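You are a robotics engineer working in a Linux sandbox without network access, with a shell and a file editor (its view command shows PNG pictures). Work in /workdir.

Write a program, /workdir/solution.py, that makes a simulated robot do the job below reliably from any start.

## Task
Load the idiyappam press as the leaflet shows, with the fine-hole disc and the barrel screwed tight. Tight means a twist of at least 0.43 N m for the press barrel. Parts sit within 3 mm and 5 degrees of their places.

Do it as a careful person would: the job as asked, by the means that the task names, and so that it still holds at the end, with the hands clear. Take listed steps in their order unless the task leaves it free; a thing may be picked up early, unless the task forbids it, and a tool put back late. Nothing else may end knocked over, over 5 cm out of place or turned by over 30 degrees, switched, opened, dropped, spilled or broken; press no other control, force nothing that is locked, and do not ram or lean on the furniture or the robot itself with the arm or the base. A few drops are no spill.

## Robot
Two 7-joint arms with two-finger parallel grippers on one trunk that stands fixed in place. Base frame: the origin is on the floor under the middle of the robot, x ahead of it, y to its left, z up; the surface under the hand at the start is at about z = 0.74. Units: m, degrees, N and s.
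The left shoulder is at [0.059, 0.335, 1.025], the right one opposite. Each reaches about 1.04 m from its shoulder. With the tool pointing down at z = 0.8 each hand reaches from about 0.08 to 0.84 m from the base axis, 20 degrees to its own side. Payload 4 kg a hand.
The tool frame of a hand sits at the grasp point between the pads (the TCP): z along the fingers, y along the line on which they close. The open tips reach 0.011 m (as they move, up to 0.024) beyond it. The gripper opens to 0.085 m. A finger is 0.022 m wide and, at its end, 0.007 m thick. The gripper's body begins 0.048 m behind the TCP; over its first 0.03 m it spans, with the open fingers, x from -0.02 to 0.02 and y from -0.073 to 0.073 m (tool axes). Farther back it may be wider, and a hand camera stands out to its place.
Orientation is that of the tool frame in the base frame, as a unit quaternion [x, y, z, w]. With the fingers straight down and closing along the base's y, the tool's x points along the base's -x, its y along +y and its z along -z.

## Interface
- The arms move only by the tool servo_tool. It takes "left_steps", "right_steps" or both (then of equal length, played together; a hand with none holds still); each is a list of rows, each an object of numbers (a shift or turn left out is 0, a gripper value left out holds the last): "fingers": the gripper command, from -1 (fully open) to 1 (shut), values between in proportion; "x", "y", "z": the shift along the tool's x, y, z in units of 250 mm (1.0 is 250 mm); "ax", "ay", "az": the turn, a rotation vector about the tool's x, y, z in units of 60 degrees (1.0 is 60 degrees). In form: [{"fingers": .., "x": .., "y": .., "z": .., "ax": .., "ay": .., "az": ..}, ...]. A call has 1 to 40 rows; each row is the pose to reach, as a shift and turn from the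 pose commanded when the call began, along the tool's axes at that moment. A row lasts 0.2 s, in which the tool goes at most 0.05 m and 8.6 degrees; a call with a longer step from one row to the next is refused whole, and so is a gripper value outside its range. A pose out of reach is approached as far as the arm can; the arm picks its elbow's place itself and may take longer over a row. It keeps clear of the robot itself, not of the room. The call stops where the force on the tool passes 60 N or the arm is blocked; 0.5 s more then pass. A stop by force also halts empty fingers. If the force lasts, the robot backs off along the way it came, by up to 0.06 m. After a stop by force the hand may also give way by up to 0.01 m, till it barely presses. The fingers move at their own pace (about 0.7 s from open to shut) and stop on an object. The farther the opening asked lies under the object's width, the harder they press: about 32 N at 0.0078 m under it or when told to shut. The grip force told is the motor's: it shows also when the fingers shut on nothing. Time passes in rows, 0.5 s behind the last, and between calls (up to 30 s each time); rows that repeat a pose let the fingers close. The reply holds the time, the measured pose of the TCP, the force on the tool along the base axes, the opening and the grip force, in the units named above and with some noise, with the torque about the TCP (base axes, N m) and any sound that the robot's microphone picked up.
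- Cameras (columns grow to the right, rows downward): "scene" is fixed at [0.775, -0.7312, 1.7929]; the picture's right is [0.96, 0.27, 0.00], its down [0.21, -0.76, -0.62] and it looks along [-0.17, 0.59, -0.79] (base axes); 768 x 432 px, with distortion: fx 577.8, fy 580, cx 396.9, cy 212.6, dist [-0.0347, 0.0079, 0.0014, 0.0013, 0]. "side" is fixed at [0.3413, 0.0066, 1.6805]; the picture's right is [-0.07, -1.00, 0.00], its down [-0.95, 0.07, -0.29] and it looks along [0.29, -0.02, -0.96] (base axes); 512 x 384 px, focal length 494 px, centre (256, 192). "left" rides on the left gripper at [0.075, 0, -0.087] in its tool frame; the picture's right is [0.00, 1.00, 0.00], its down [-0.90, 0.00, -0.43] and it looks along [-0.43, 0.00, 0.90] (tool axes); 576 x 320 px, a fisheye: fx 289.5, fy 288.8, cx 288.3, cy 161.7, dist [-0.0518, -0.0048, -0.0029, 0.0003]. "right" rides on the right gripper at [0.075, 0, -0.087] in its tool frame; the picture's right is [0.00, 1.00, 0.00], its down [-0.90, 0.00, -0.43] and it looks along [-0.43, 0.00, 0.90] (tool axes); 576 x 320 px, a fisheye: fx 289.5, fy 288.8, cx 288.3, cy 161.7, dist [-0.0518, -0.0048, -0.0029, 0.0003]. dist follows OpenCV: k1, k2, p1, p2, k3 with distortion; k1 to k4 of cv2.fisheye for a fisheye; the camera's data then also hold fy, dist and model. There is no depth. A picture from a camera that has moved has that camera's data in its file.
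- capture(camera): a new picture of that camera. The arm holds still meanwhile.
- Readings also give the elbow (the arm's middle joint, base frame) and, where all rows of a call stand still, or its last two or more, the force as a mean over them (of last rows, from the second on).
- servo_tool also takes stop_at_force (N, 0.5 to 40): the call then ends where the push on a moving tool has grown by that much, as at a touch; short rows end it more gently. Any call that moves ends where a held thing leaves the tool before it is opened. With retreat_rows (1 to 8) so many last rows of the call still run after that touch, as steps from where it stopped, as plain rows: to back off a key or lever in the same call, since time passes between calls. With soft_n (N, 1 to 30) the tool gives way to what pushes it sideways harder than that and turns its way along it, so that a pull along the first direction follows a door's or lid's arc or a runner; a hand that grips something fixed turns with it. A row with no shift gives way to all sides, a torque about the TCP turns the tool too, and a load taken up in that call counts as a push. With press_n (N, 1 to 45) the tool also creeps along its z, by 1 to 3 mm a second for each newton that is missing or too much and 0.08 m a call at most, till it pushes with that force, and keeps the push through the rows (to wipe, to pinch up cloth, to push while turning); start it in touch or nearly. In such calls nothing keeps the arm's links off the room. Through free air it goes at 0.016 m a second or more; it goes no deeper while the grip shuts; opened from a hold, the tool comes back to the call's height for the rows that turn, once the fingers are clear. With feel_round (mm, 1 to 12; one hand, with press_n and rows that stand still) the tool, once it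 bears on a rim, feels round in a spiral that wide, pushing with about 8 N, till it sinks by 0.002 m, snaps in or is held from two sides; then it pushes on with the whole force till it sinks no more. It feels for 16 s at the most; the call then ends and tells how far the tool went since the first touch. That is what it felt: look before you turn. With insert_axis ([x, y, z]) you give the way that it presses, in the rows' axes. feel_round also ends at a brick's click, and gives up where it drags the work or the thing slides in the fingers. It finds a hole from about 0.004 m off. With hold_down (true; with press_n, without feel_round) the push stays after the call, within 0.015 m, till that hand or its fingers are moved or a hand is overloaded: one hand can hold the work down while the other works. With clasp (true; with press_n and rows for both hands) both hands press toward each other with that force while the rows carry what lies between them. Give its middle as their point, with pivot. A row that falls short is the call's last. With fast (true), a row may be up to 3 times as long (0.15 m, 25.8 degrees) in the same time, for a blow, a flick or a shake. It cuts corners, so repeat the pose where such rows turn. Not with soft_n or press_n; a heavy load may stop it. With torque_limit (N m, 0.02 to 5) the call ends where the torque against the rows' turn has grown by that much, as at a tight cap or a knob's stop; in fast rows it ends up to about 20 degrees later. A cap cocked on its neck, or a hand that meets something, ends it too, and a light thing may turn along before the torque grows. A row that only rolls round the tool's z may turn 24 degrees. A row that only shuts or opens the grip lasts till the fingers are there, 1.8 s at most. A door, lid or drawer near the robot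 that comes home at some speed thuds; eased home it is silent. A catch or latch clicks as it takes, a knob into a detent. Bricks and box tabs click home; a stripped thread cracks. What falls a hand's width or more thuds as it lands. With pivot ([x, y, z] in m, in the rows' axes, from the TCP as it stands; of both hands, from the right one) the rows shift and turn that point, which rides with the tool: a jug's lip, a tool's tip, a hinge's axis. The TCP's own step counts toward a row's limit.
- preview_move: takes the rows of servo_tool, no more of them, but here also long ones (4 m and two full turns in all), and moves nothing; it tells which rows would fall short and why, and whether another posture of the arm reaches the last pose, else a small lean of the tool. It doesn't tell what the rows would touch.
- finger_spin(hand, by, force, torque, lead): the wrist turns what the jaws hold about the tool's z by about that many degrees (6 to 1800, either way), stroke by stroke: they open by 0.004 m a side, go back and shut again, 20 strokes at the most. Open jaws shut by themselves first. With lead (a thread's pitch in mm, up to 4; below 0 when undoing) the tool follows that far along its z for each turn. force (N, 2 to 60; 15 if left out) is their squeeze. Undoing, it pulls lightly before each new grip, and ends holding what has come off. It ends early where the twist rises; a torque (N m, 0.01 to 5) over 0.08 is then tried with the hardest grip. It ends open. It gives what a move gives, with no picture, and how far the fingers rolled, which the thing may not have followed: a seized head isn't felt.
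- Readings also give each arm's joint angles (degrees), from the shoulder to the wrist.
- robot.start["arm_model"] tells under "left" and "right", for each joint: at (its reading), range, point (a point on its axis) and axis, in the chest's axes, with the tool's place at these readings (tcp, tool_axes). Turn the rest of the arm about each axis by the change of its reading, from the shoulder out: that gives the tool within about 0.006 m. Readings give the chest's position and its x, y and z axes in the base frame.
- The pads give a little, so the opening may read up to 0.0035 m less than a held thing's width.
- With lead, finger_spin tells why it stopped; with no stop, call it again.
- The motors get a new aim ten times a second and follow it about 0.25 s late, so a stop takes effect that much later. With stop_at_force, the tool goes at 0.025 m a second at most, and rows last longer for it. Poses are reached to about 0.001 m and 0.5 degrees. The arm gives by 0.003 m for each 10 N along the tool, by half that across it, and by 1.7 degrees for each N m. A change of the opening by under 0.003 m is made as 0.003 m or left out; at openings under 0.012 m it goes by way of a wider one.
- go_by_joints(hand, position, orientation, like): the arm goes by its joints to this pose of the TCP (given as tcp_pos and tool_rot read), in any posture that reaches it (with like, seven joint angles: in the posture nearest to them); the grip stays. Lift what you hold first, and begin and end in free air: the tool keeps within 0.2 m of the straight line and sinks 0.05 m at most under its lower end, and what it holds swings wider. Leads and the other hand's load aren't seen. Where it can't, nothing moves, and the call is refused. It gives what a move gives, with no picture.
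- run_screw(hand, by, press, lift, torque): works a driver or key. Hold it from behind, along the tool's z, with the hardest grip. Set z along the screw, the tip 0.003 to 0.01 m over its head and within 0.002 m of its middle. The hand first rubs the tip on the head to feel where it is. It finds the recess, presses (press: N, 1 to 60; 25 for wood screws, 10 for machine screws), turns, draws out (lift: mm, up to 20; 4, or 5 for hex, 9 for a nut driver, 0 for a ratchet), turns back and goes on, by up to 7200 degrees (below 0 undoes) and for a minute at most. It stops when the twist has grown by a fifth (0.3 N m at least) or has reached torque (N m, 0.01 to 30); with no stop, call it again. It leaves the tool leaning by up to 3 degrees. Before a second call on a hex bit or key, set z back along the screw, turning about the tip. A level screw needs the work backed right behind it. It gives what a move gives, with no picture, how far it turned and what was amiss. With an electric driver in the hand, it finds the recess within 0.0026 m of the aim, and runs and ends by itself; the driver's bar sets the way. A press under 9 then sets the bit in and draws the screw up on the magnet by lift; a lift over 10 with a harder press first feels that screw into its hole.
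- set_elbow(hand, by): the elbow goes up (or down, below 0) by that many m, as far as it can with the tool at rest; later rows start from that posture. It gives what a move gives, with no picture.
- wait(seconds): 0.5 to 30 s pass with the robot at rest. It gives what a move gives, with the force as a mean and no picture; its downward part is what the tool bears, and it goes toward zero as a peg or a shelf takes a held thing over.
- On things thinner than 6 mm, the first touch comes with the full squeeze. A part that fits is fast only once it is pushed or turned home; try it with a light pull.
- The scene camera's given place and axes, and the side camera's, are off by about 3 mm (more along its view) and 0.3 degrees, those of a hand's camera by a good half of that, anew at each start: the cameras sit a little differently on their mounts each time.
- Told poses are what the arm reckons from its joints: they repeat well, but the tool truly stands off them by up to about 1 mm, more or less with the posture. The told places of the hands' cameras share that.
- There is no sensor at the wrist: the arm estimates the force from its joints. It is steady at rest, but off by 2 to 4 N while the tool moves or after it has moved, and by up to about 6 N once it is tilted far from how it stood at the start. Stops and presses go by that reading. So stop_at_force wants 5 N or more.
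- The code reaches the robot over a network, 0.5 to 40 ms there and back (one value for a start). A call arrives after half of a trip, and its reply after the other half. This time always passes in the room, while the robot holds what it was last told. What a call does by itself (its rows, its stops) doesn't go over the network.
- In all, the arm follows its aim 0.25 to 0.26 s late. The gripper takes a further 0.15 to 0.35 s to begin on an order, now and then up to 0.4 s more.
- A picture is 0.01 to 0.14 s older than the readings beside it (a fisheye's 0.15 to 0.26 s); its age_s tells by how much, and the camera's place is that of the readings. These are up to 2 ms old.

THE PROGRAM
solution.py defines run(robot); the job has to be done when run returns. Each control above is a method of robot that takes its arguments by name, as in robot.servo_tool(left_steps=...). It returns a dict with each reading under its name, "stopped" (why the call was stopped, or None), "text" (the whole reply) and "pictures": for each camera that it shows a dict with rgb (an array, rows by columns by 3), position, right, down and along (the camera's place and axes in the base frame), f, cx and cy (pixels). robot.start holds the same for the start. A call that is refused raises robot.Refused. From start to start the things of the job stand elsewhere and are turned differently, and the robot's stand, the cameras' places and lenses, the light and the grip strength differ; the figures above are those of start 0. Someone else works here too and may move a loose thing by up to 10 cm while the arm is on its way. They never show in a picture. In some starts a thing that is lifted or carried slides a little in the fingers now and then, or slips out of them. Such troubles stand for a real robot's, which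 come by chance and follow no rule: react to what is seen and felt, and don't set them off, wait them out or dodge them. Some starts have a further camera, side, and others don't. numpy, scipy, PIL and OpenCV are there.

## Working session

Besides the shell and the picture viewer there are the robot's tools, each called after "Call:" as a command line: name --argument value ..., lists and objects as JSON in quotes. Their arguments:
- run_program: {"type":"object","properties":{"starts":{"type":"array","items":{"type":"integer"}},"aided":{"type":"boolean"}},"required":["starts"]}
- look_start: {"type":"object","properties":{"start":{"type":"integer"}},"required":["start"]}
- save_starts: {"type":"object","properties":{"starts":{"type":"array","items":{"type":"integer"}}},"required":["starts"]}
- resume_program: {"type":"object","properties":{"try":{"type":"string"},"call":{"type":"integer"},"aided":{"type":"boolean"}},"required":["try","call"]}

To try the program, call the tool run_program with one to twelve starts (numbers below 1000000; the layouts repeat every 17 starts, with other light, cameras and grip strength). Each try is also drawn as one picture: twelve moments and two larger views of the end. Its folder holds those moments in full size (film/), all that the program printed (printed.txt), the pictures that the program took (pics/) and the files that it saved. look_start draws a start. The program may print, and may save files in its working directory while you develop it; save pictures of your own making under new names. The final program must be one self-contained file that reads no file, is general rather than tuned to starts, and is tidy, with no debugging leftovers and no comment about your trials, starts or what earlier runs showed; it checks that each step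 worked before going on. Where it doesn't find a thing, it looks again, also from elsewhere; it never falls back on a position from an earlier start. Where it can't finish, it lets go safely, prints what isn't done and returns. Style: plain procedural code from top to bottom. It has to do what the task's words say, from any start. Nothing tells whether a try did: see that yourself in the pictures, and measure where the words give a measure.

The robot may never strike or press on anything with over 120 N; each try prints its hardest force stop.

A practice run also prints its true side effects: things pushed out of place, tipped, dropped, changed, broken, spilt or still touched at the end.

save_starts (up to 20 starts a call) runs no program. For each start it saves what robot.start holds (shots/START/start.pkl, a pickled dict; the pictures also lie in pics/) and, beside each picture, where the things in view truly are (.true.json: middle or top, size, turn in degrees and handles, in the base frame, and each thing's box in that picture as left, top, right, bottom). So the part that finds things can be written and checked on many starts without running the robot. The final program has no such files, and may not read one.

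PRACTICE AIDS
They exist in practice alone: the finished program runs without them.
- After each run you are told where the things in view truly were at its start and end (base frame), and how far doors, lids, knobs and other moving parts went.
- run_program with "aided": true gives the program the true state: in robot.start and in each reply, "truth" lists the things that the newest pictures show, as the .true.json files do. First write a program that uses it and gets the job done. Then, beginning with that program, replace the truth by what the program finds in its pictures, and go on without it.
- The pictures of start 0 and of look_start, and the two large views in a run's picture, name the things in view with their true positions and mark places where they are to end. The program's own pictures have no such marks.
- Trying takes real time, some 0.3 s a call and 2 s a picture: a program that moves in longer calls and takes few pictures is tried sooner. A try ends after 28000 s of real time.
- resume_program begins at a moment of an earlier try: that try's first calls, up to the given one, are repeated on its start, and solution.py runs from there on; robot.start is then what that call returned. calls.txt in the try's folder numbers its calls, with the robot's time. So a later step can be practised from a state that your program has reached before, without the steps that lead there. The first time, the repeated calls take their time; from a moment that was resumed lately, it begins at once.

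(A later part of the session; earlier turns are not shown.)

```bash
cd /workdir/dev/src; wc -l *.py; cat job.py
```

```text
   183 aided1.py
   179 aided2.py
    24 exp.py
    22 exp2.py
    31 exp_drop.py
    49 hooks.py
   108 hooks2.py
   964 job.py
   621 job_035.py
   824 job_040.py
   821 job_047.py
   843 job_052.py
   845 job_054.py
   855 job_056.py
   861 job_057.py
   861 job_057pre.py
   870 job_058.py
   874 job_063.py
   874 job_064.py
   157 motion.py
   135 motion_057.py
   149 motion_058.py
   211 vision.py
   191 vision_038.py
   193 vision_040.py
   194 vision_057.py
 11939 total


# ---------------------------------------------------------------- finding the parts

STANDING = np.eye(3)
LYING = np.array([[0.0, 0, 1], [1, 0, 0], [0, 1, 0]])
FLOORS = {'ring': (TABLE,), 'disc': (0.756, 0.743), 'barrel': (0.743,), 'dough': (0.743,), 'plunger': (0.743,), 'press': (0.747,)}
SURVEY = ((0.50, 0.12, 1.00), (0.63, 0.22, 1.04), (0.55, 0.28, 1.08), (0.60, 0.12, 1.10))
SEEN = 0.68


def look(hand):
    picture = dict(now['robot'].capture(camera=hand)['pictures'][hand])
    tool = measured(hand)
    picture['axes'] = np.array([picture['right'], picture['down'], picture['along']], float).T
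    picture['position'] = picture['position'] + axes_of(tool) @ now['mount'][hand]
    if hand not in now['table colour']:
        strip = np.stack(np.meshgrid(np.linspace(0.42, 0.47, 8), np.linspace(-0.1, 0.2, 30) * SIDE[hand], [TABLE]), -1)
        u, v = (w.round().astype(int).ravel() for w in project(picture, strip))
        height, width = picture['rgb'].shape[:2]
        now['table colour'][hand] = np.median(picture['rgb'][v.clip(0, height - 1), u.clip(0, width - 1)], 0)
    return prepare(picture, now['table colour'][hand], tool, float(reading(hand, 'finger_gap')))


def centre_of(part):
    return now['place'][part][0]


def tilt_of(part):
    return np.degrees(np.arccos(np.clip(now['place'][part][1][2, 2], -1, 1)))


def handles_of(part):
    return bearing(now['place'][part][1][:2, 0])


def top_of(part):
    return surface(part, *now['place'][part])[:, 2].max()


def foot_of(part):
    centre, axes = now['place'][part]
    return centre - axes[:, 2] * SHAPE[part]['height'] / 2


def stances(part):
    """The ways in which the part may rest, each as the height of its middle and its axes."""
    shape = SHAPE[part]
    ways = [(floor + shape['height'] / 2, STANDING) for floor in FLOORS[part]]
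    if part in ('barrel', 'dough', 'plunger'):
        ways += [(0.742 + shape['side'], turned(yaw) @ LYING) for yaw in range(0, 180 if part == 'dough' else 360, 15)]
    return ways


def fallen(part):
    """Whether the part is off its feet: a roll on its side, or the disc askew or down on the table or tray."""
    if part == 'disc':
        return tilt_of(part) > 7 or centre_of(part)[2] < 0.7505
    return tilt_of(part) > 45


def fine_disc(pictures, discs, close):
    """Of the discs seen, the one with the fine holes, as a list of one or none; the others are noted as spares."""
    def holes(disc):
        amounts = [fine_holes(picture, *disc[1:]) for picture in pictures]
        doubts = sum(np.linalg.norm((disc[1] - plain)[:2]) < 0.02 for plain in now['plain'])
        return min(amounts) if close else np.mean(amounts) - 0.1 * doubts
    best = max(discs, key=holes)
    if holes(best) < (0.11 if close else 0.09):
        now['plain'] += [best[1]] if close else []
        return []
    others = now['spares'] + [centre for score, centre, _ in discs if score > 0.85]
    now['spares'] = [centre for centre in others if np.linalg.norm((centre - best[1])[:2]) > 0.02]
    now['plain'] += now['spares'] if close else []
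    return [best]


def recognise(pictures, part, reach, ways=None, rise=0.003):
    """Update the part's place from the pictures; tell whether it was seen within reach of its last place."""
    last_centre, last_axes = now['place'][part]
    ways = ways or [(last_centre[2], last_axes)]
    others = [centre_of(other)[:2] for other in now['place'] if other not in (part, 'ring') and reach > 0.05]
    tip = 5 if part == 'disc' and len(pictures) == 2 and (len(ways) > 1 or fallen(part)) else 0
    rise = 0.0005 if part == 'dough' else rise
    found = []
    for _, centre, axes in search(pictures, part, ways, last_centre, reach)[:8]:
        lying, handled = axes[2, 2] < 0.5, 'handle' in SHAPE[part]
        turn = (3, 3, 5) if lying and handled else (tip, tip, 5 * (lying or handled))
        centre, axes = fit(pictures, part, centre, axes, slack((0.01, 0.01, rise), turn))
        score = match(pictures, part, centre, axes)
        least = SEEN - 0.13 * (lying and handled and reach < 0.05)
        if score > least and all(np.linalg.norm(centre[:2] - xy) > 0.02 for xy in others):
            found.append((score, centre, axes))
    if found and part == 'disc':
        found = fine_disc(pictures, found, reach < 0.05)
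    if found:
        now['place'][part] = max(found, key=lambda item: item[0])[1:]
        now['pictures'] = pictures
    return bool(found)


def bare_places(pictures, radius):
    """Places within the hands' reach where the pictures show nothing but table this far round."""
    places = np.stack(np.meshgrid(np.arange(0.39, 0.7, 0.02), np.arange(-0.34, 0.35, 0.02)), -1).reshape(-1, 2)
    patch = np.vstack([circle(share * radius, TABLE, 20) for share in (0.3, 0.65, 1)])
    values = np.array([colours_at(picture, np.c_[places, np.zeros(len(places))][:, None] + patch) for picture in pictures])
    clear = values[..., CLEAR] > 0.5
    other = clear & ((np.abs(values[..., GOLD]) > 0.25) | (np.abs(values[..., WHITE]) > 0.55))
    return places[np.mean(other.any(0) | ~clear.any(0), 1) < 0.04]


def survey():
    """Find all the parts and the free room on the table."""
    pictures, parts = [], ('plunger', 'barrel', 'dough', 'ring', 'disc')
    for hand in SIDE:
        take_posture(hand, pose_of((0.52, 0.17 * SIDE[hand]), 1.0, 0))
    for x, y, z in SURVEY:
        for hand in SIDE:
            move(hand, pose_of((x, y * SIDE[hand]), z, 0), gap=OPEN)
            pictures.append(look(hand))
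        for part in parts:
            if len(pictures) >= 4 and part not in now['place']:
                now['place'][part] = np.array([0.6, 0.0, TABLE]), STANDING
                if not recognise(pictures[-4:], part, 0.45, stances(part)[:1]):
                    del now['place'][part]
        if len(now['place']) == len(parts):
            now['bare'] = bare_places(pictures[:4], 0.04)
            return
    raise RuntimeError('not found: ' + ', '.join(part for part in parts if part not in now['place']))


def hunt(hand, part):
    """Look round the part's last place from several sides."""
    last = centre_of(part)
    pictures = []
    for dx, dy, z, reach in ((0.02, -0.03, 0.97, 0), (-0.02, 0.06, 1.0, 0.14), (0.04, -0.06, 1.02, 0.2),
                             (-0.08, 0.0, 1.05, 0.3), (0.0, 0.12, 1.08, 0.4), (0.0, -0.12, 1.08, 0.4)):
        xy = np.clip(last[0] + dx, 0.45, 0.66), last[1] + dy
        travel(hand, pose_of(xy, z, 10 * SIDE[hand]))
        pictures = pictures[-1:] + [look(hand)]
        if reach and recognise(pictures, part, reach, stances(part)):
            return
    raise RuntimeError(f'the {part} is not to be found')


def view(hand, part, yaw, gap=None, aside=(0.0, 0.0)):
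    """Take a picture from where the camera looks nearly straight down on the part."""
    centre, axes = now['place'][part]
    xy = centre[:2] + axes[:2, 2] * SHAPE[part]['height'] / 4 + 0.035 * heading(yaw) + aside
    pose = pose_of(xy, max(0.885, top_of(part) + 0.05), yaw)
    pose[:2] -= 0.0015 * in_reach(hand, pose)[4:]
    travel(hand, pose, gap)
    return look(hand)


def find(hand, part, yaw=None, gap=None):
    """Look at the part from close above; where it is not at its last place, hunt for it."""
    for _ in range(4):
        picture = view(hand, part, grasp_pose(hand, part)[3] if yaw is None else yaw, gap)
        if recognise([picture], part, 0.015):
            return picture
        hunt(hand, part)
    raise RuntimeError(f'the {part} cannot be made out')


def calibrate(hand, yaws):
    """Work out how the hand's camera sits on its mount from views of the ring out of opposite directions."""
    make_way(hand)
    for _ in range(3):
        find(hand, 'ring', yaws[0], OPEN)
        centre = np.r_[centre_of('ring')[:2], TABLE + 0.011]
        rows, places = [], []
        for yaw, aside in ((yaws[0], 0.06), (yaws[0], -0.06), (yaws[1], 0.06), (yaws[1], -0.06)):
            travel(hand, pose_of(centre[:2] + 0.03 * heading(yaw) + aside * heading(yaw + 90), 0.83, yaw), height=0.83)
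            picture = look(hand)
            seen = fit([picture], 'ring', centre, STANDING, slack((0.01, 0.01, 0)), (8, 6, 4, 3, 2, 1.5, 1.2, 1.2))[0]
            sight = seen - picture['position']
            onto_table = np.eye(3)[:2] - np.outer(sight[:2] / sight[2], UP)
            rows.append(np.hstack([np.eye(2), -onto_table @ axes_of(measured(hand))]))
            places.append(seen[:2])
        solution = np.linalg.lstsq(np.vstack(rows), np.concatenate(places), rcond=None)[0]
        if np.abs(np.vstack(rows) @ solution - np.concatenate(places)).max() < 0.001:
            now['mount'][hand] = now['mount'][hand] + solution[2:]
            now['place']['ring'] = np.r_[solution[:2], centre[2]], STANDING
            return
    raise RuntimeError(f'the {hand} camera cannot be checked')


# ---------------------------------------------------------------- keeping clear of things

GRIP = {
    'ring': dict(depth=-0.0015, open=OPEN, shut=0.0, width=0.058, yaw=30, hand=None),
    'disc': dict(depth=-0.0165, open=0.070, shut=0.044, width=0.049, yaw=80, hand='left'),
    'barrel': dict(depth=0.017, open=0.080, shut=0.0, width=0.050, yaw=60, hand='left'),
    'dough': dict(depth=0.0075, open=0.045, shut=None, width=0.03495, yaw=30, hand='right'),
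    'plunger': dict(depth=0.017, open=0.075, shut=0.0, width=0.042, yaw=60, hand='right'),
}
HANDLE_OFFSET = 32
CARRY_HEIGHT = 0.764


def surface(part, centre, axes):
    """Points spread over the part."""
    shape = SHAPE[part]
    heights = np.linspace(-0.5, 0.5, 2 + int(shape['height'] / 0.02)) * shape['height']
    points = [circle(shape['side'], z, 16) for z in heights]
    if 'handle' in shape:
        points += [circle(0.006, x, 4)[:, ::-1] + shape['handle'] * UP for x in np.linspace(-0.075, 0.075, 16)]
    return centre + np.vstack(points) @ axes.T


def obstacles(*left_out):
    clouds = [surface(part, *place) for part, place in now['place'].items() if part not in left_out]
    return np.vstack(clouds + [surface('disc', spare, STANDING) for spare in now['spares']] + [np.zeros((1, 3))])


def room(pose, gap, points, held=None):
    """Least distance of the points from the hand coming down to this pose, and from the part that it carries."""
    x, y, z = ((points - pose[:3]) @ axes_of(pose)).T
    y, tip = np.abs(y), tip_length(gap)
    boxes = ((0.0, 0.011, gap / 2 + 0.012, tip), (0.0, 0.02, gap / 2 + 0.033, tip - 0.042),
             (0.0, 0.022, 0.064 + gap / 9, -0.048), (0.03, 0.07, 0.04, -0.065))
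    least = min(np.linalg.norm(np.maximum([np.abs(x - middle) - half_x, y - half_y, z - end], 0), axis=0).min()
                for middle, half_x, half_y, end in boxes)
    if held:
        offset, frame = now['held']
        x, y, z = ((points - pose[:3] - axes_of(pose) @ offset) @ axes_of(pose) @ frame).T
        least = min(least, np.hypot(x, y).min() - SHAPE[held]['side'])
        if 'handle' in SHAPE[held]:
            beyond = [np.abs(x) - 0.075, np.abs(y) - 0.006, SHAPE[held]['handle'] - 0.03 - z]
            least = min(least, np.linalg.norm(np.maximum(beyond, 0), axis=0).min())
    return least


def pinch_yaw(xy):
    """A heading at which the fingers get down beside a disc that lies flat: along a tray's edge and clear of the parts."""
    offsets, points = now['bare'] - xy, obstacles('disc')
    free = bearing(np.exp(-np.linalg.norm(offsets, axis=1) / 0.02) @ unit(offsets))
    yaws = free + 45 * now['misses'] + np.array([0, 20, -20, 40, -40, 60, -60, 90])
    return max(yaws, key=lambda yaw: min(room(pose_of(xy, 0.76, yaw), GRIP['disc']['open'], points), 0.003))


def grasp_pose(hand, part, near_yaw=None):
    """The way of taking the part that leaves the hand most room."""
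    centre, axes = now['place'][part]
    grip, shape = GRIP[part], SHAPE[part]
    wanted = grip['yaw'] * SIDE[hand] if near_yaw is None else near_yaw
    middle = np.clip(centre[2], 0.766, 0.770) if part == 'dough' else centre[2]
    if fallen(part) and tilt_of(part) > 5.5 + (4 * now['misses'] if now['misses'] % 2 else 0):
        yaws = bearing(-axes[:2, 2]) + np.arange(-720, 721, 360 if 'handle' in shape else 180)
        poses = [pose_of(centre[:2] + 0.006 * (unit(axes[:2, 2]) if part == 'disc' else -heading(yaw)), 0.771, yaw)
                 for yaw in yaws if -30 <= yaw * SIDE[hand] <= 330]
    else:
        yaws = wanted + np.arange(-180, 181, 10)
        if fallen(part):
            yaws = pinch_yaw(centre[:2]) + np.arange(-1080, 1081, 180)
        if 'handle' in shape:
            yaws = handles_of(part) + np.add.outer(np.arange(-540, 541, 180), [-HANDLE_OFFSET, HANDLE_OFFSET]).ravel()
        poses = [pose_of(centre, middle + shape['height'] / 2 - grip['depth'], yaw) for yaw in yaws if 0 <= yaw * SIDE[hand] <= 290]
    points = obstacles(part)
    weight = 0.00005 if near_yaw is None else 0.0002
    return max((in_reach(hand, pose) for pose in poses),
               key=lambda pose: min(room(pose, grip['open'], points), 0.018) - weight * abs(pose[3] - wanted))


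def travel(hand, goal, gap=None, height=0.885):
    """Go up, across and down to the goal."""
    start = now['aim'][hand]
    height = max([height] + [top_of(part) + 0.045 for part in now['place'] if top_of(part) > 0.87])
    height += 0.075 if now['held'] else 0
    if start[2] < height - 0.002:
        move(hand, in_reach(hand, pose_of(start, height, start[3])))
    tuck_elbow(hand)
    for _ in range(3):
        turn = goal[3] - now['aim'][hand][3]
        if abs(turn) > 60 and not np.any(now['aim'][hand][4:].round()):
            glide(hand, shifted(hand, dyaw=np.clip(turn, -120, 120)), spin=110)
            tuck_elbow(hand)
    if goal[2] < height:
        glide(hand, in_reach(hand, pose_of(goal, height, goal[3])), gap=gap)
    move(hand, in_reach(hand, goal), gap=gap)


def parked(hand):
    return pose_of((0.42, 0.32 * SIDE[hand]), 0.98, 30 * SIDE[hand])


def make_way(hand):
    """Take the other hand out of this one's way."""
    other = 'right' if hand == 'left' else 'left'
    if np.linalg.norm((now['aim'][other] - parked(other))[:3]) > 0.01:
        travel(other, parked(other))


def hand_for(part):
    y = centre_of(part)[1]
    hand = GRIP[part]['hand']
    if hand is None or y * SIDE[hand] < -0.12:
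        hand = 'left' if y > 0 else 'right'
    make_way(hand)
    return hand


# ---------------------------------------------------------------- picking and carrying

SWING_YAW = {'left': 50, 'right': -80}


def set_dough_gap(hand):
< truncated lines 338-644 >
... = now['aim'][hand].copy()
        tries = 6 if attempt or part == 'barrel' else 0
        for aside in [np.zeros(3)] + list(circle(0.001 * (1 + attempt / 2), 0, 6)[:tries]):
            move(hand, above + np.r_[aside, 0, 0, 0], 0.03)
            foot = lower(hand, part, centre_of(target)[:2] + aside[:2], deepest, 0.005 if part == 'disc' else 0.01)
            if foot < deep_enough or foot_seen_below(hand, part, deep_enough):
                return True
            move(hand, pose_of(now['aim'][hand], above[2], above[3], above[4:]), 0.03)
        if not shift_held(hand, part, beside(target, above[3]), foot_of(part)[2], above[3]):
            return False
    return False


def load(part, target, deepest, deep_enough, is_in):
    """Put the part into the target and see that it is there; give the hand that did it."""
    for _ in range(14):
        hand = hand_for(part)
        pick(hand, part)
        if insert(hand, part, target, deepest, deep_enough):
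            glide(hand, shifted(hand, 0.001))
            now['place'][part] = np.r_[centre_of(target)[:2], deepest + SHAPE[part]['height'] / 2], turned(handles_of(part))
            release(hand, GRIP[part]['width'] + (0.018 if 'handle' in SHAPE[part] else 0.008))
        else:
            put_down(hand, part)
        if np.linalg.norm((centre_of(part) - centre_of(target))[:2]) < 0.07 and is_in(hand):
            return hand
        hunt(hand, part)
    raise RuntimeError(f'the {part} does not go into the {target}')


def overhang(picture):
    """The offset from the ring's middle of a disc that juts out over its rim."""
    grid = np.array([circle(radius, TABLE + 0.022, 72) for radius in np.arange(0.033, 0.075, 0.002)])
    values = colours_at(picture, grid + np.r_[centre_of('ring')[:2], 0])
    gold = (values[..., GOLD] > 0.4) & (values[..., CLEAR] > 0.5)
    if gold[0].sum() < 5:
        return np.zeros(2)
    points = grid[np.cumprod(gold, 0) > 0][:, :2]
    way = unit(points.mean(0))
    return way * (np.max(points @ way) - 0.023)


def draw_disc_in(hand, direction):
    """Lay a fingertip on a disc that lies on this side of the ring's rim, and draw it inward."""
    ring, yaw, gap = centre_of('ring'), nearest(direction + 90, 120 * SIDE[hand], 180), 0.047
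    travel(hand, pose_of(ring, TABLE + 0.04 + tip_length(gap), yaw), gap)
    touch_down(hand, pose_of(ring, TABLE + 0.018 + tip_length(gap), yaw), 0.008)
    glide(hand, now['aim'][hand] - np.r_[0.008 * heading(direction), 0.0005, 0, 0, 0], 0.01)
    move(hand, shifted(hand, 0.02), 0.03)


def draw_ring_away(hand, direction):
    """Slide the ring from under a disc that leans on this side of it."""
    pose = pose_of(centre_of('ring'), TABLE + 0.0235, nearest(direction, 120 * SIDE[hand], 180))
    travel(hand, pose_of(pose, pose[2] + 0.04, pose[3]), OPEN)
    if close_on(hand, 'ring', pose):
        move(hand, pose + np.r_[-0.025 * heading(direction), 0.001, 0, 0, 0], 0.03)
        centre_of('ring')[:2] = now['aim'][hand][:2]
    release(hand, OPEN)


def push_disc_in(hand, direction):
    """Push a wedged disc's high edge on this side inward with one finger, while the other, lower one backs the ring."""
    way, yaw = heading(direction), nearest(direction + 90, 120 * SIDE[hand], 180)
    pose = in_reach(hand, pose_of(centre_of('ring')[:2] - 0.001 * way, TABLE + 0.02, yaw, 7 * way), (0, 0, tip_length(0.054)))
    travel(hand, pose + [0, 0, 0.02, 0, 0, 0], 0.068)
    if move(hand, pose, 0.02, stop_at_force=8):
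        fingers(hand, 0.047)
    release(hand, 0.068, 0.02)


def pull_out_disc(hand, direction):
    """Raise a disc that is wedged in the ring by its high edge on this side, pinch it, and tip it over on the table."""
    ring, gap, aside = centre_of('ring')[:2], 0.03, np.array([0.0, SIDE[hand]])
    yaw = nearest(direction + 90, 120 * SIDE[hand], 180)
    path = [pose_of(ring + (pad - gap / 2) * heading(direction), TABLE + z + tip_length(gap), yaw)
            for pad, z in ((0.031, 0.04), (0.031, 0.0232), (0.021, 0.0232), (0.012, 0.032), (0.0, 0.039), (0.0, 0.033))]
    travel(hand, path[0], gap)
    for pose in path[1:]:
        move(hand, pose, 0.015)
    fingers(hand, 0.0)
    move(hand, shifted(hand, 0.035), 0.04)
    pose = pose_of(ring + 0.06 * aside, path[-1][2] + 0.001, 180 * SIDE[hand])
    move(hand, pose + [0, 0, 0.034, 0, 0, 0], 0.05)
    touch_down(hand, pose, 0.015)
    fingers(hand, 0.02)
    move(hand, now['aim'][hand] + np.r_[0.045 * aside, 0.004, 0, 0, 0], 0.03)


def height_in_ring(hand, offset):
    """How high over the table the shut fingertips are stopped at this offset from the ring's middle."""
    tip = tip_length(0.0)
    above = pose_of(centre_of('ring')[:2] + offset, TABLE + 0.035 + tip, now['aim'][hand][3])
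    travel(hand, above, 0.0, above[2])
    touch_down(hand, above - [0, 0, 0.027, 0, 0, 0], 0.015)
    height = measured(hand)[2] - tip - TABLE
    move(hand, above, 0.06)
    return height


def disc_is_in(hand):
    """Whether the disc lies flat in the ring; one that rests on the rim is first helped in or off."""
    yaw = GRIP['disc']['yaw'] * SIDE[hand]
    for _ in range(12):
        centre_of('ring')[2] = TABLE + 0.011
        picture = view(hand, 'ring', yaw, OPEN)
        seen = recognise([picture], 'ring', 0.015, rise=0.0)
        offset = overhang(picture)
        distance = np.linalg.norm(offset)
        if 0 < distance < 0.03:
            draw_disc_in(hand, bearing(offset))
        elif not seen:
            hunt(hand, 'ring')
        elif distance:
            draw_ring_away(hand, bearing(offset))
        elif height_in_ring(hand, 0.0) > 0.012:
            uphill = bearing(sum(height_in_ring(hand, point) * point for point in circle(0.006, 0, 3)[:, :2]))
            push_disc_in(hand, uphill)
            if height_in_ring(hand, 0.0) > 0.012:
                pull_out_disc(hand, uphill)
        else:
            seat = np.r_[centre_of('ring')[:2], TABLE + 0.005]
            golden = np.median(colours_at(picture, seat + circle(0.01, 0, 24))[..., GOLD]) > 0.4
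            return golden and fine_holes(picture, seat, STANDING) > 0.12
    raise RuntimeError('the disc does not lie flat')


def dough_is_in(hand):
    picture = view(hand, 'press', now['aim'][hand][3])
    top = np.r_[centre_of('press')[:2], TABLE + 0.058]
    values = colours_at(picture, top + circle(0.006, 0, 24))
    return np.median(values[..., WHITE]) > -0.16 and np.median(values[..., GOLD]) < 0.55


def stands_in(hand, part, target, z):
    """Whether the part stands in the target's middle with its own middle at this height."""
    last = now['place'][part]
    now['place'][part] = np.r_[centre_of(target)[:2], z], last[1]
    across = heading(handles_of(part) + 90)
    pictures = [view(hand, part, now['aim'][hand][3], aside=side * 0.07 * across) for side in (-1, 1)]
    if recognise(pictures, part, 0.008):
        off = centre_of(part) - np.r_[centre_of(target)[:2], z]
        if np.linalg.norm(off[:2]) < 0.004 and abs(off[2]) < 0.0055:
            return True
    now['place'][part] = last
    return False


# ---------------------------------------------------------------- screwing the barrel down

SCREW_OFFSET = 48
SIDEWAYS_JOINTS = (0, 35, 0, 125, 90, -60, -15)
SEATED = TABLE + 0.0535


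def grip_barrel(depth):
    """Take the barrel's top with the left hand, the fingers just behind its handles."""
    for _ in range(4):
        yaw = nearest(handles_of('press') - SCREW_OFFSET, 200, 180)
        travel('left', pose_of(centre_of('press'), 0.88, yaw), 0.07, height=0.88)
        if not recognise([look('left')], 'press', 0.015, rise=0.0):
            z = centre_of('press')[2]
            hunt('left', 'press')
            centre_of('press')[2] = z
            continue
        yaw = nearest(handles_of('press') - SCREW_OFFSET, yaw, 180)
        move('left', pose_of(centre_of('press'), 0.87, yaw))
        if move('left', pose_of(centre_of('press'), top_of('press') - depth, yaw), stop_at_force=10):
            if abs(fingers('left', 0) - GRIP['barrel']['width']) < 0.003:
                return
        release('left', 0.07)
    raise RuntimeError('the barrel cannot be gripped for screwing')


def let_go_of_barrel(z):
    tool = measured('left')
    play('left', [shifted('left', 0.005)] * 4, 0.066)
    now['place']['press'] = np.r_[tool[:2], z], turned(tool[3] + SCREW_OFFSET)
    move('left', pose_of(tool, 0.88, tool[3]), 0.1)


def run_down(least):
    """Turn the barrel down its thread by at least so many degrees, pressing so that the table holds the ring."""
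    total = 0.0
    for _ in range(10):
        grip_barrel(0.028)
        turn = now['aim']['left'][3] - 90
        glide('left', shifted('left', dyaw=-turn), spin=60, press_n=20)
        total += turn
        sunk = measured('left')[2] - 0.017
        let_go_of_barrel(np.clip(sunk, SEATED, SEATED + 0.007))
        if total > least and sunk < SEATED + 0.0018:
            return


def turn_tight():
    """Turn the gripped barrel in small steps; give the greatest twist that was held."""
    twists = []
    play('left', [shifted('left')] * 6, press_n=20)
    for _ in range(14):
        play('left', [shifted('left', dyaw=-2.0)] * 3, press_n=20)
        twists.append(reading('left', 'moment')[2])
        if len(twists) > 1 and np.mean(twists[-2:]) > 0.85:
            break
    glide('left', shifted('left', dyaw=2.0 * max(twists[-1], 0)))
    return np.convolve(twists, [0.5, 0.5], 'valid').max()


def tighten(spot):
    """Hold the ring with the right hand and turn the barrel with the left; give the twist reached."""
    grip_barrel(0.019)
    xy = now['aim']['left'][:2] if np.linalg.norm(now['aim']['left'][:2] - spot) < 0.03 else spot
    move('left', pose_of(xy, now['aim']['left'][2], 266), 0.04)
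    ring = measured('left')[:2]
    approach = [sideways(ring, z, -100, 65, back) for z, back in ((0.95, 0.2), (0.8, 0.09), (0.763, 0.05))]
    fingers('right', OPEN)
    take_posture('right', approach[0], SIDEWAYS_JOINTS)
    move('right', approach[1])
    move('right', approach[2], 0.05)
    twist = 0.0
    if move('right', sideways(ring, 0.762, -100, 65, 0.005), stop_at_force=10) and fingers('right', 0) > 0.054:
        twist = turn_tight()
    let_go_of_barrel(SEATED)
    fingers('right', OPEN)
    move('right', approach[2], 0.05)
    move('right', approach[1])
    move('right', approach[0])
    take_posture('right', parked('right'))
    return twist


# ---------------------------------------------------------------- the steps of the leaflet

def work_spot():
    """A bare piece of the table that both hands reach well."""
    places = [np.array([0.45, y]) for y in np.linspace(-0.04, 0.04, 5)]
    return max(places, key=lambda xy: np.sum(np.linalg.norm(now['bare'] - xy, axis=1) < 0.045) - 50 * abs(xy[1]))


def set_ring():
    spot = work_spot()
    for _ in range(10):
        if np.linalg.norm(centre_of('ring')[:2] - spot) < 0.015:
            centre_of('ring')[2] = TABLE + 0.011
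            return
        hand = hand_for('ring')
        pick(hand, 'ring')
        if carry(hand, 'ring', spot, now['aim'][hand][3]):
            lower(hand, 'ring', spot, TABLE - 0.003)
            now['place']['ring'] = np.r_[spot, TABLE + 0.011], STANDING
            release(hand, OPEN)
        else:
            put_down(hand, 'ring')
        find(hand, 'ring', now['aim'][hand][3])
    raise RuntimeError('the ring does not get to the work place')


def check_cameras():
    calibrate('right', (-210, -30))
    calibrate('left', (260, 80))
    set_ring()


def load_disc():
    load('disc', 'ring', TABLE + 0.02, TABLE + 0.03, disc_is_in)
    del now['place']['disc']
    set_ring()


def load_barrel():
    load('barrel', 'ring', TABLE + 0.006, TABLE + 0.018, lambda hand: stands_in(hand, 'barrel', 'ring', TABLE + 0.0595))
    centre, axes = now['place'].pop('barrel')
    now['place']['press'] = np.r_[centre[:2], TABLE + 0.0595], axes
    del now['place']['ring']


def screw_barrel():
    make_way('left')
    for degrees, enough in ((1170, 0.65), (170, 0.6), (340, 0.52)):
        run_down(degrees)
        twist = tighten(work_spot())
        if twist > enough:
            print(f'The barrel is tight, at a twist of {twist:.2f} N m.')
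            return
    raise RuntimeError('the barrel does not get tight')


def load_dough():
    load('dough', 'press', TABLE + 0.078, TABLE + 0.096, dough_is_in)
    del now['place']['dough']


def plunger_is_in(hand):
    return stands_in(hand, 'plunger', 'press', TABLE + 0.1065)


def load_plunger():
    """Rest the plunger on the dough and turn its handles into line with the barrel's."""
    hand = load('plunger', 'press', TABLE + 0.0595, TABLE + 0.07, plunger_is_in)
    for _ in range(4):
        now['place']['press'] = fit(now['pictures'], 'press', *now['place']['press'], slack((0.001, 0.001, 0), (0, 0, 2)))
        askew = nearest(handles_of('press') - handles_of('plunger'), 0, 180)
        if abs(askew) < 2:
            return
        pose = grasp_pose(hand, 'plunger', now['aim'][hand][3])
        travel(hand, pose_of(pose, top_of('plunger') + 0.03, pose[3]), GRIP['plunger']['open'], top_of('plunger') + 0.03)
        if close_on(hand, 'plunger', pose):
            glide(hand, shifted(hand, 0.001, askew))
            now['place']['plunger'] = centre_of('plunger'), turned(handles_of('plunger') + askew)
        release(hand, 0.06)
        if not plunger_is_in(hand):
            break
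    raise RuntimeError("the plunger does not rest in line with the barrel's handles")


def clear_hands():
    """Let go of everything and take both hands away."""
    if now['held']:
        put_down(*now['holder'])
    for hand in sorted(now['aim'], key=lambda hand: -now['aim'][hand][2]):
        pose = now['aim'][hand]
        if pose[2] < 0.86:
            fingers(hand, min(reading(hand, 'finger_gap') + 0.016, OPEN))
            move(hand, pose - np.r_[0.06 * axes_of(pose)[:, 2], 0, 0, 0], 0.05)
        travel(hand, parked(hand))


STEPS = (('finding the parts', survey), ('setting out the ring', set_ring), ('checking the cameras', check_cameras),
         ('laying the fine-hole disc in the ring', load_disc), ('setting the barrel in the ring', load_barrel),
         ('screwing the barrel tight', screw_barrel), ('putting in the dough', load_dough),
         ('resting the plunger on the dough', load_plunger))


def run(robot):
    now.update(robot=robot, reply=robot.start, aim={}, place={}, spares=[], plain=[], misses=0, held=None,
               mount={hand: np.zeros(3) for hand in SIDE})
    now['table colour'] = {}
    for number, (_, step) in enumerate(STEPS):
        try:
            step()
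        except (RuntimeError, robot.Refused) as reason:
            print(f'Stopped: {reason}. Not done: ' + '; '.join(name for name, _ in STEPS[number:]) + '.')
            break
    else:
        print('The press is loaded.')
    try:
        clear_hands()
    except robot.Refused as reason:
        print(f'Stopped: {reason}. Not done: taking the hands away.')
```

```bash
cd /workdir/dev/src; sed -n 330,650p job.py
```

```text
    for step in np.linspace(start, pose, 17)[1:]:
        glide(hand, step, 0.008)
        forces.append(reading(hand, 'contact_force')[2])
        if forces[-1] - np.mean(forces[:3]) > 5.2:
            break
    return measured(hand)[2] - tip_length(GRIP['dough']['width']) < centre_of('dough')[2] + 0.002


def pinch_up_disc(hand, pose):
    """Feel for the ground beside a fallen disc and shut the fingertips along it."""
    fingers(hand, 0.056)
    touch_down(hand, pose_of(pose, 0.757, pose[3], pose[4:]), 0.005)
    now['aim'][hand][2] = measured(hand)[2]
    if now['aim'][hand][2] - tip_length(0.056) > centre_of('disc')[2] + 0.005:
        return 0.0
    glide(hand, shifted(hand, 0.001))
    return fingers(hand, GRIP['disc']['shut'])


def close_on(hand, part, pose):
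    """Go down and take the part; tell whether the fingers have it."""
    grip = GRIP[part]
    if part == 'dough':
        return slide_on_dough(hand, pose)
    if part == 'disc' and fallen(part):
        gap = pinch_up_disc(hand, pose)
    elif move(hand, pose, stop_at_force=8) or fallen(part):
        gap = fingers(hand, grip['shut'])
    else:
        return False
    return abs(gap - grip['width']) < 0.003


def pick(hand, part):
    """Take the part by its top; where it has fallen over, set it upright first."""
    grip = GRIP[part]
    now['misses'] = 0
    for _ in range(12):
        above = find(hand, part, gap=grip['open'])
        pose = grasp_pose(hand, part)
        travel(hand, pose_of(pose, top_of(part) + 0.033, pose[3]), grip['open'])
        if not recognise([above, look(hand)], part, 0.008):
            hunt(hand, part)
            continue
        pose = grasp_pose(hand, part, pose[3])
        if fallen(part) and abs(pose[3] - now['aim'][hand][3]) > 15:
            travel(hand, pose_of(pose, top_of(part) + 0.033, pose[3]))
        move(hand, in_reach(hand, pose_of(pose, top_of(part) + 0.03, pose[3])))
        now['source'] = centre_of(part)[:2]
        lying = tilt_of(part) > 45
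        if not (close_on(hand, part, pose) and (lying or take_hold(hand, part))):
            now['misses'] += 1
            release(hand, grip['open'])
        elif lying:
            stand_up(hand, part)
        elif part == 'disc' and tilt_of(part) > 7:
            now['source'] = None
            put_down(hand, part)
        else:
            return
        hunt(hand, part)
    raise RuntimeError(f'the {part} cannot be picked up')


def take_hold(hand, part):
    """Note how the part sits in the fingers, which have centred it between them, and check that."""
    centre, axes = now['place'][part]
    tool = measured(hand)
    offset, frame = axes_of(tool).T @ (centre - tool[:3]), axes_of(tool).T @ axes
    frame = Rotation.align_vectors([unit(frame[:, 2] * [1, 0, 1])], [frame[:, 2]])[0].as_matrix() @ frame
    now['grip'] = now['held'] = offset * [1, 0, 1], frame
    now['holder'] = hand, part
    return still_held(hand, part)


def likeliest_hold(picture, part, tool):
    """Of the ways in which the part may have slid, tipped and turned in the fingers, the one that the picture shows."""
    frame, (offset, turn) = axes_of(tool), now['grip']
    long, handled = SHAPE[part]['height'] > 0.05, 'handle' in SHAPE[part]
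    slides, shifts, tips = (values.ravel() for values in np.meshgrid(
        np.arange(0, 0.04 if long else 0.005, 0.002), np.arange(-3, 4) * 0.003 if handled else [0.0],
        np.arange(-30, 31, 3) if long else [0]))
    tipped = Rotation.from_rotvec(np.outer(tips, [0, 1, 0]), degrees=True).as_matrix()
    centres = tool[:3] + (tipped @ (offset + np.c_[shifts, 0 * shifts, slides])[..., None])[..., 0] @ frame.T
    axes = frame @ tipped @ turn
    cost = 2 * slides + 10 * abs(shifts) + 0.004 * abs(tips)
    kept = np.argsort(cost - match([picture], part, centres, axes, handles=False))[:250]
    kept, twists = (values.ravel() for values in np.meshgrid(kept, np.arange(-28, 29, 4) if handled else [0]))
    axes = axes[kept] @ turned(twists)
    best = np.argmax(match([picture], part, centres[kept], axes) - cost[kept] - 0.004 * abs(twists))
    return centres[kept[best]], axes[best]


def still_held(hand, part):
    """Measure how the part now sits in the fingers; tell whether it can be carried on."""
    picture, tool = look(hand), measured(hand)
    frame, (offset, turn) = axes_of(tool), now['grip']
    give = slack((0.002, 0.002, 0.002), (0.5, 2, 3) if 'handle' in SHAPE[part] else (0.3, 1, 0), frame)
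    starts = (tool[:3] + frame @ offset, frame @ turn), likeliest_hold(picture, part, tool)
    fits = [fit([picture], part, *start, give, (3, 2, 1.5, 1.2, 1.2, 1.2)) for start in starts]
    scores = [match([picture], part, *place) for place in fits]
    centre, axes = fits[int(scores[1] > scores[0] + 0.04)]
    now['pictures'] = [picture]
    seen = max(scores) > (0.35 if part == 'dough' else 0.55)
    felt = reading(hand, 'finger_gap') > GRIP[part]['width'] - 0.003
    if not felt or not (seen or 'handle' in SHAPE[part]):
        now['held'] = None
        return False
    if seen:
        now['held'] = frame.T @ (centre - tool[:3]), frame.T @ axes
    now['place'][part] = tool[:3] + frame @ now['held'][0], frame @ now['held'][1]
    return now['held'][0][2] - offset[2] < 0.011 and now['held'][1][:, 2] @ turn[:, 2] > np.cos(np.radians(9))


def holding_pose(hand, part, xy, z, yaw):
    """The hand's pose that sets the held part upright with its foot at this place."""
    offset, frame = now['held']
    axis = axes_of(pose_of(xy, z, yaw)) @ frame[:, 2]
    lean = np.degrees(np.arctan2(axis[:2], axis[2]))
    pose = pose_of(xy, z, yaw, lean if np.linalg.norm(lean) > 0.7 else (0, 0))
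    return in_reach(hand, pose, offset - frame[:, 2] * SHAPE[part]['height'] / 2)


def route(hand, part, xy, z, yaw):
    """Waypoints (x, y, yaw) for the foot of the held part that lead round the other things."""
    start, goal = np.r_[foot_of(part)[:2], now['aim'][hand][3]], np.r_[xy, yaw]
    points, step = obstacles(part), 0.03 if SHAPE[part]['height'] > 0.05 else 0.06
    below = holding_pose(hand, part, xy, z, yaw)[2]
    shifts = sorted(((dx, dy) for dx in np.arange(-5, 6) * 0.03 for dy in np.arange(-5, 6) * 0.03), key=np.linalg.norm)
    best = None
    for shift in shifts:
        via = (start + goal) / 2 + np.r_[shift, 0]
        lengths = np.linalg.norm((via - start)[:2]), np.linalg.norm((goal - via)[:2])
        if not 0.38 < via[0] < 0.76 or (best and sum(lengths) > best[0]):
            continue
        paths = [np.vstack([np.linspace(a, b, 1 + max(1, int(np.ceil(length / size))))[1:]
                            for a, b, length in ((start, via, lengths[0]), (via, goal, lengths[1]))]) for size in (0.01, step)]
        cramp = sum(max(0, 0.015 - room(pose_of(p, below, p[2]), GRIP[part]['width'], points, part)) for p in paths[0])
        if best is None or sum(lengths) + 10 * cramp < best[0]:
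            best = sum(lengths) + 10 * cramp, paths[1]
    return best[1] if best else [goal]


def shift_held(hand, part, xy, z, yaw, speed=0.08):
    for _ in range(3):
        arrived = move(hand, holding_pose(hand, part, xy, z, yaw), speed)
        if not still_held(hand, part):
            return False
        if arrived:
            return True
    return False


def carry(hand, part, xy, yaw):
    """Carry the part low over the table, looking at it on the way."""
    z = CARRY_HEIGHT + (0.004 if part == 'disc' else 0)
    if foot_of(part)[2] > z + 0.03:
        z = max(foot_of(part)[2], 0.85)
    if not shift_held(hand, part, foot_of(part)[:2], z, now['aim'][hand][3], 0.04):
        return False
    return all(shift_held(hand, part, point[:2], z, point[2]) for point in route(hand, part, xy, z, yaw))


def touch_down(hand, goal, speed):
    """Go down to the goal or until the tool bears on something."""
    for _ in range(2):
        before = reading(hand, 'contact_force')[2]
        if glide(hand, goal, speed, stop_at_force=5) or reading(hand, 'contact_force')[2] > before + 3:
            break


def lower(hand, part, xy, z, speed=0.01):
    """Lower the held part until it touches or its foot is at z; give the height that the foot has come to."""
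    goal = holding_pose(hand, part, xy, z, now['aim'][hand][3])
    touch_down(hand, goal, speed)
    return z + measured(hand)[2] - goal[2]


def release(hand, gap, rise=0.045):
    fingers(hand, gap)
    now['held'] = None
    move(hand, in_reach(hand, shifted(hand, rise)), 0.06)


def free_place(hand, part):
    """The nearest level place with room for the held part and the hand."""
    places = list(now['bare']) + ([] if now['source'] is None else [now['source']])
    points, yaw = obstacles(part), now['aim'][hand][3]
    for xy in sorted(places, key=lambda xy: np.linalg.norm(xy - foot_of(part)[:2])):
        pose = holding_pose(hand, part, xy, TABLE, yaw)
        upright = axes_of(pose)[2] @ now['held'][1][:, 2] > np.cos(np.radians(6))
        if upright and room(pose, GRIP[part]['width'] + 0.016, points, part) > 0.008:
            return xy
    return foot_of(part)[:2]


def put_down(hand, part):
    """Stand the part down, if the fingers still have it, and let go."""
    for _ in range(3):
        if not now['held']:
            break
        now['grip'] = now['held']
        xy = free_place(hand, part)
        if np.linalg.norm(xy - foot_of(part)[:2]) < 0.008 or carry(hand, part, xy, now['aim'][hand][3]):
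            break
    if now['held']:
        foot = foot_of(part)
        move(hand, holding_pose(hand, part, foot[:2], min(foot[2] + 0.002, CARRY_HEIGHT), now['aim'][hand][3]), 0.03)
        lower(hand, part, foot[:2], TABLE - 0.002 if part != 'dough' else TABLE + 0.001, 0.015)
    now['place'][part] = np.r_[now['aim'][hand][:2], FLOORS[part][-1] + SHAPE[part]['height'] / 2], turned(handles_of(part))
    release(hand, GRIP[part]['width'] + 0.016)


def sideways(xy, z, yaw, lean, back=0.0):
    """A pose with the fingers swung up toward the level, the camera above them."""
    return pose_of(xy + back * heading(yaw), z, yaw, -lean * heading(yaw))


def stand_up(hand, part):
    """Swing the hand over with the part that it has taken lying, and set that on its foot."""
    points, yaw = obstacles(part), SWING_YAW[hand]
    places = [np.array([x, y * SIDE[hand]]) for x in (0.41, 0.44) for y in (0.14, 0.16, 0.18)]
    xy = max(places, key=lambda xy: min(room(sideways(xy, 0.78, yaw, 80, -0.03), OPEN, points), 0.04) - 0.1 * abs(xy[1]))
    now['place'][part] = np.r_[xy, TABLE + SHAPE[part]['height'] / 2], STANDING
    move(hand, in_reach(hand, pose_of(now['aim'][hand], 0.9, now['aim'][hand][3])), 0.08)
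    travel(hand, pose_of(xy, 0.9, yaw))
    for z, lean in ((0.88, 45), (0.86, 65), (centre_of(part)[2] + 0.035, 80)):
        move(hand, sideways(xy, z, yaw, lean), 0.06)
        tuck_elbow(hand)
    touch_down(hand, sideways(xy, centre_of(part)[2] + 0.009, yaw, 80), 0.015)
    fingers(hand, GRIP[part]['width'] + 0.025)
    for z, lean in ((now['aim'][hand][2] + 0.005, 80), (0.88, 45), (0.9, 0)):
        move(hand, sideways(xy, z, yaw, lean, 0.06), 0.05)


# ---------------------------------------------------------------- putting one part into another

def yaw_over(hand, part, target):
    if part != 'plunger':
        return GRIP[part]['yaw'] * SIDE[hand]
    own = bearing((DOWN @ now['held'][1])[:2, 0])
    return nearest(handles_of(target) - own, 90 * SIDE[hand], 180)


def beside(target, yaw):
    return centre_of(target)[:2] + (0.105 if target == 'press' else 0.085) * heading(yaw)


def ring_hangs_on_barrel():
    centre, axes = now['place']['barrel']
    return match(now['pictures'], 'ring', centre - 0.0485 * axes[:, 2], axes) > 0.25


def bring_over(hand, part, target):
    """Bring the held part's foot just over the target's mouth."""
    for _ in range(3):
        centre = centre_of(target)
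        mouth = top_of(target) + (0.011 if part == 'disc' else 0.008)
        yaw = yaw_over(hand, part, target)
        if not (carry(hand, part, beside(target, yaw), yaw) and shift_held(hand, part, beside(target, yaw), mouth, yaw)
                and shift_held(hand, part, centre[:2] + 0.055 * heading(yaw), mouth, yaw)):
            return False
        if recognise(now['pictures'], target, 0.012, rise=0.0) or (part == 'barrel' and ring_hangs_on_barrel()):
            return move(hand, holding_pose(hand, part, centre_of(target), mouth, yaw_over(hand, part, target)), 0.05)
        if not recognise(now['pictures'], target, 0.07, rise=0.0):
            hunt(hand, target)
        centre_of(target)[2] = centre[2]
        if not still_held(hand, part):
            return False
    return False


def foot_seen_below(hand, part, z):
    """Whether the held part has slid in the fingers so that its foot is below z after all."""
    held, place = now['held'], now['place'][part]
    still_held(hand, part)
    below = bool(now['held']) and foot_of(part)[2] < z
    now['held'], now['place'][part] = held, place
    return below


def insert(hand, part, target, deepest, deep_enough):
    """Lower the held part into the target; where it lands on the rim, try a little aside and measure again."""
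    for attempt in range(4):
        if not bring_over(hand, part, target):
            return False
        above = now['aim'][hand].copy()
        tries = 6 if attempt or part == 'barrel' else 0
        for aside in [np.zeros(3)] + list(circle(0.001 * (1 + attempt / 2), 0, 6)[:tries]):
            move(hand, above + np.r_[aside, 0, 0, 0], 0.03)
            foot = lower(hand, part, centre_of(target)[:2] + aside[:2], deepest, 0.005 if part == 'disc' else 0.01)
            if foot < deep_enough or foot_seen_below(hand, part, deep_enough):
                return True
            move(hand, pose_of(now['aim'][hand], above[2], above[3], above[4:]), 0.03)
        if not shift_held(hand, part, beside(target, above[3]), foot_of(part)[2], above[3]):
            return False
    return False


def load(part, target, deepest, deep_enough, is_in):
    """Put the part into the target and see that it is there; give the hand that did it."""
    for _ in range(14):
        hand = hand_for(part)
        pick(hand, part)
        if insert(hand, part, target, deepest, deep_enough):
            glide(hand, shifted(hand, 0.001))
            now['place'][part] = np.r_[centre_of(target)[:2], deepest + SHAPE[part]['height'] / 2], turned(handles_of(part))
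            release(hand, GRIP[part]['width'] + (0.018 if 'handle' in SHAPE[part] else 0.008))
        else:
            put_down(hand, part)
        if np.linalg.norm((centre_of(part) - centre_of(target))[:2]) < 0.07 and is_in(hand):
            return hand
        hunt(hand, part)
    raise RuntimeError(f'the {part} does not go into the {target}')


def overhang(picture):
    """The offset from the ring's middle of a disc that juts out over its rim."""
    grid = np.array([circle(radius, TABLE + 0.022, 72) for radius in np.arange(0.033, 0.075, 0.002)])
    values = colours_at(picture, grid + np.r_[centre_of('ring')[:2], 0])
    gold = (values[..., GOLD] > 0.4) & (values[..., CLEAR] > 0.5)
```

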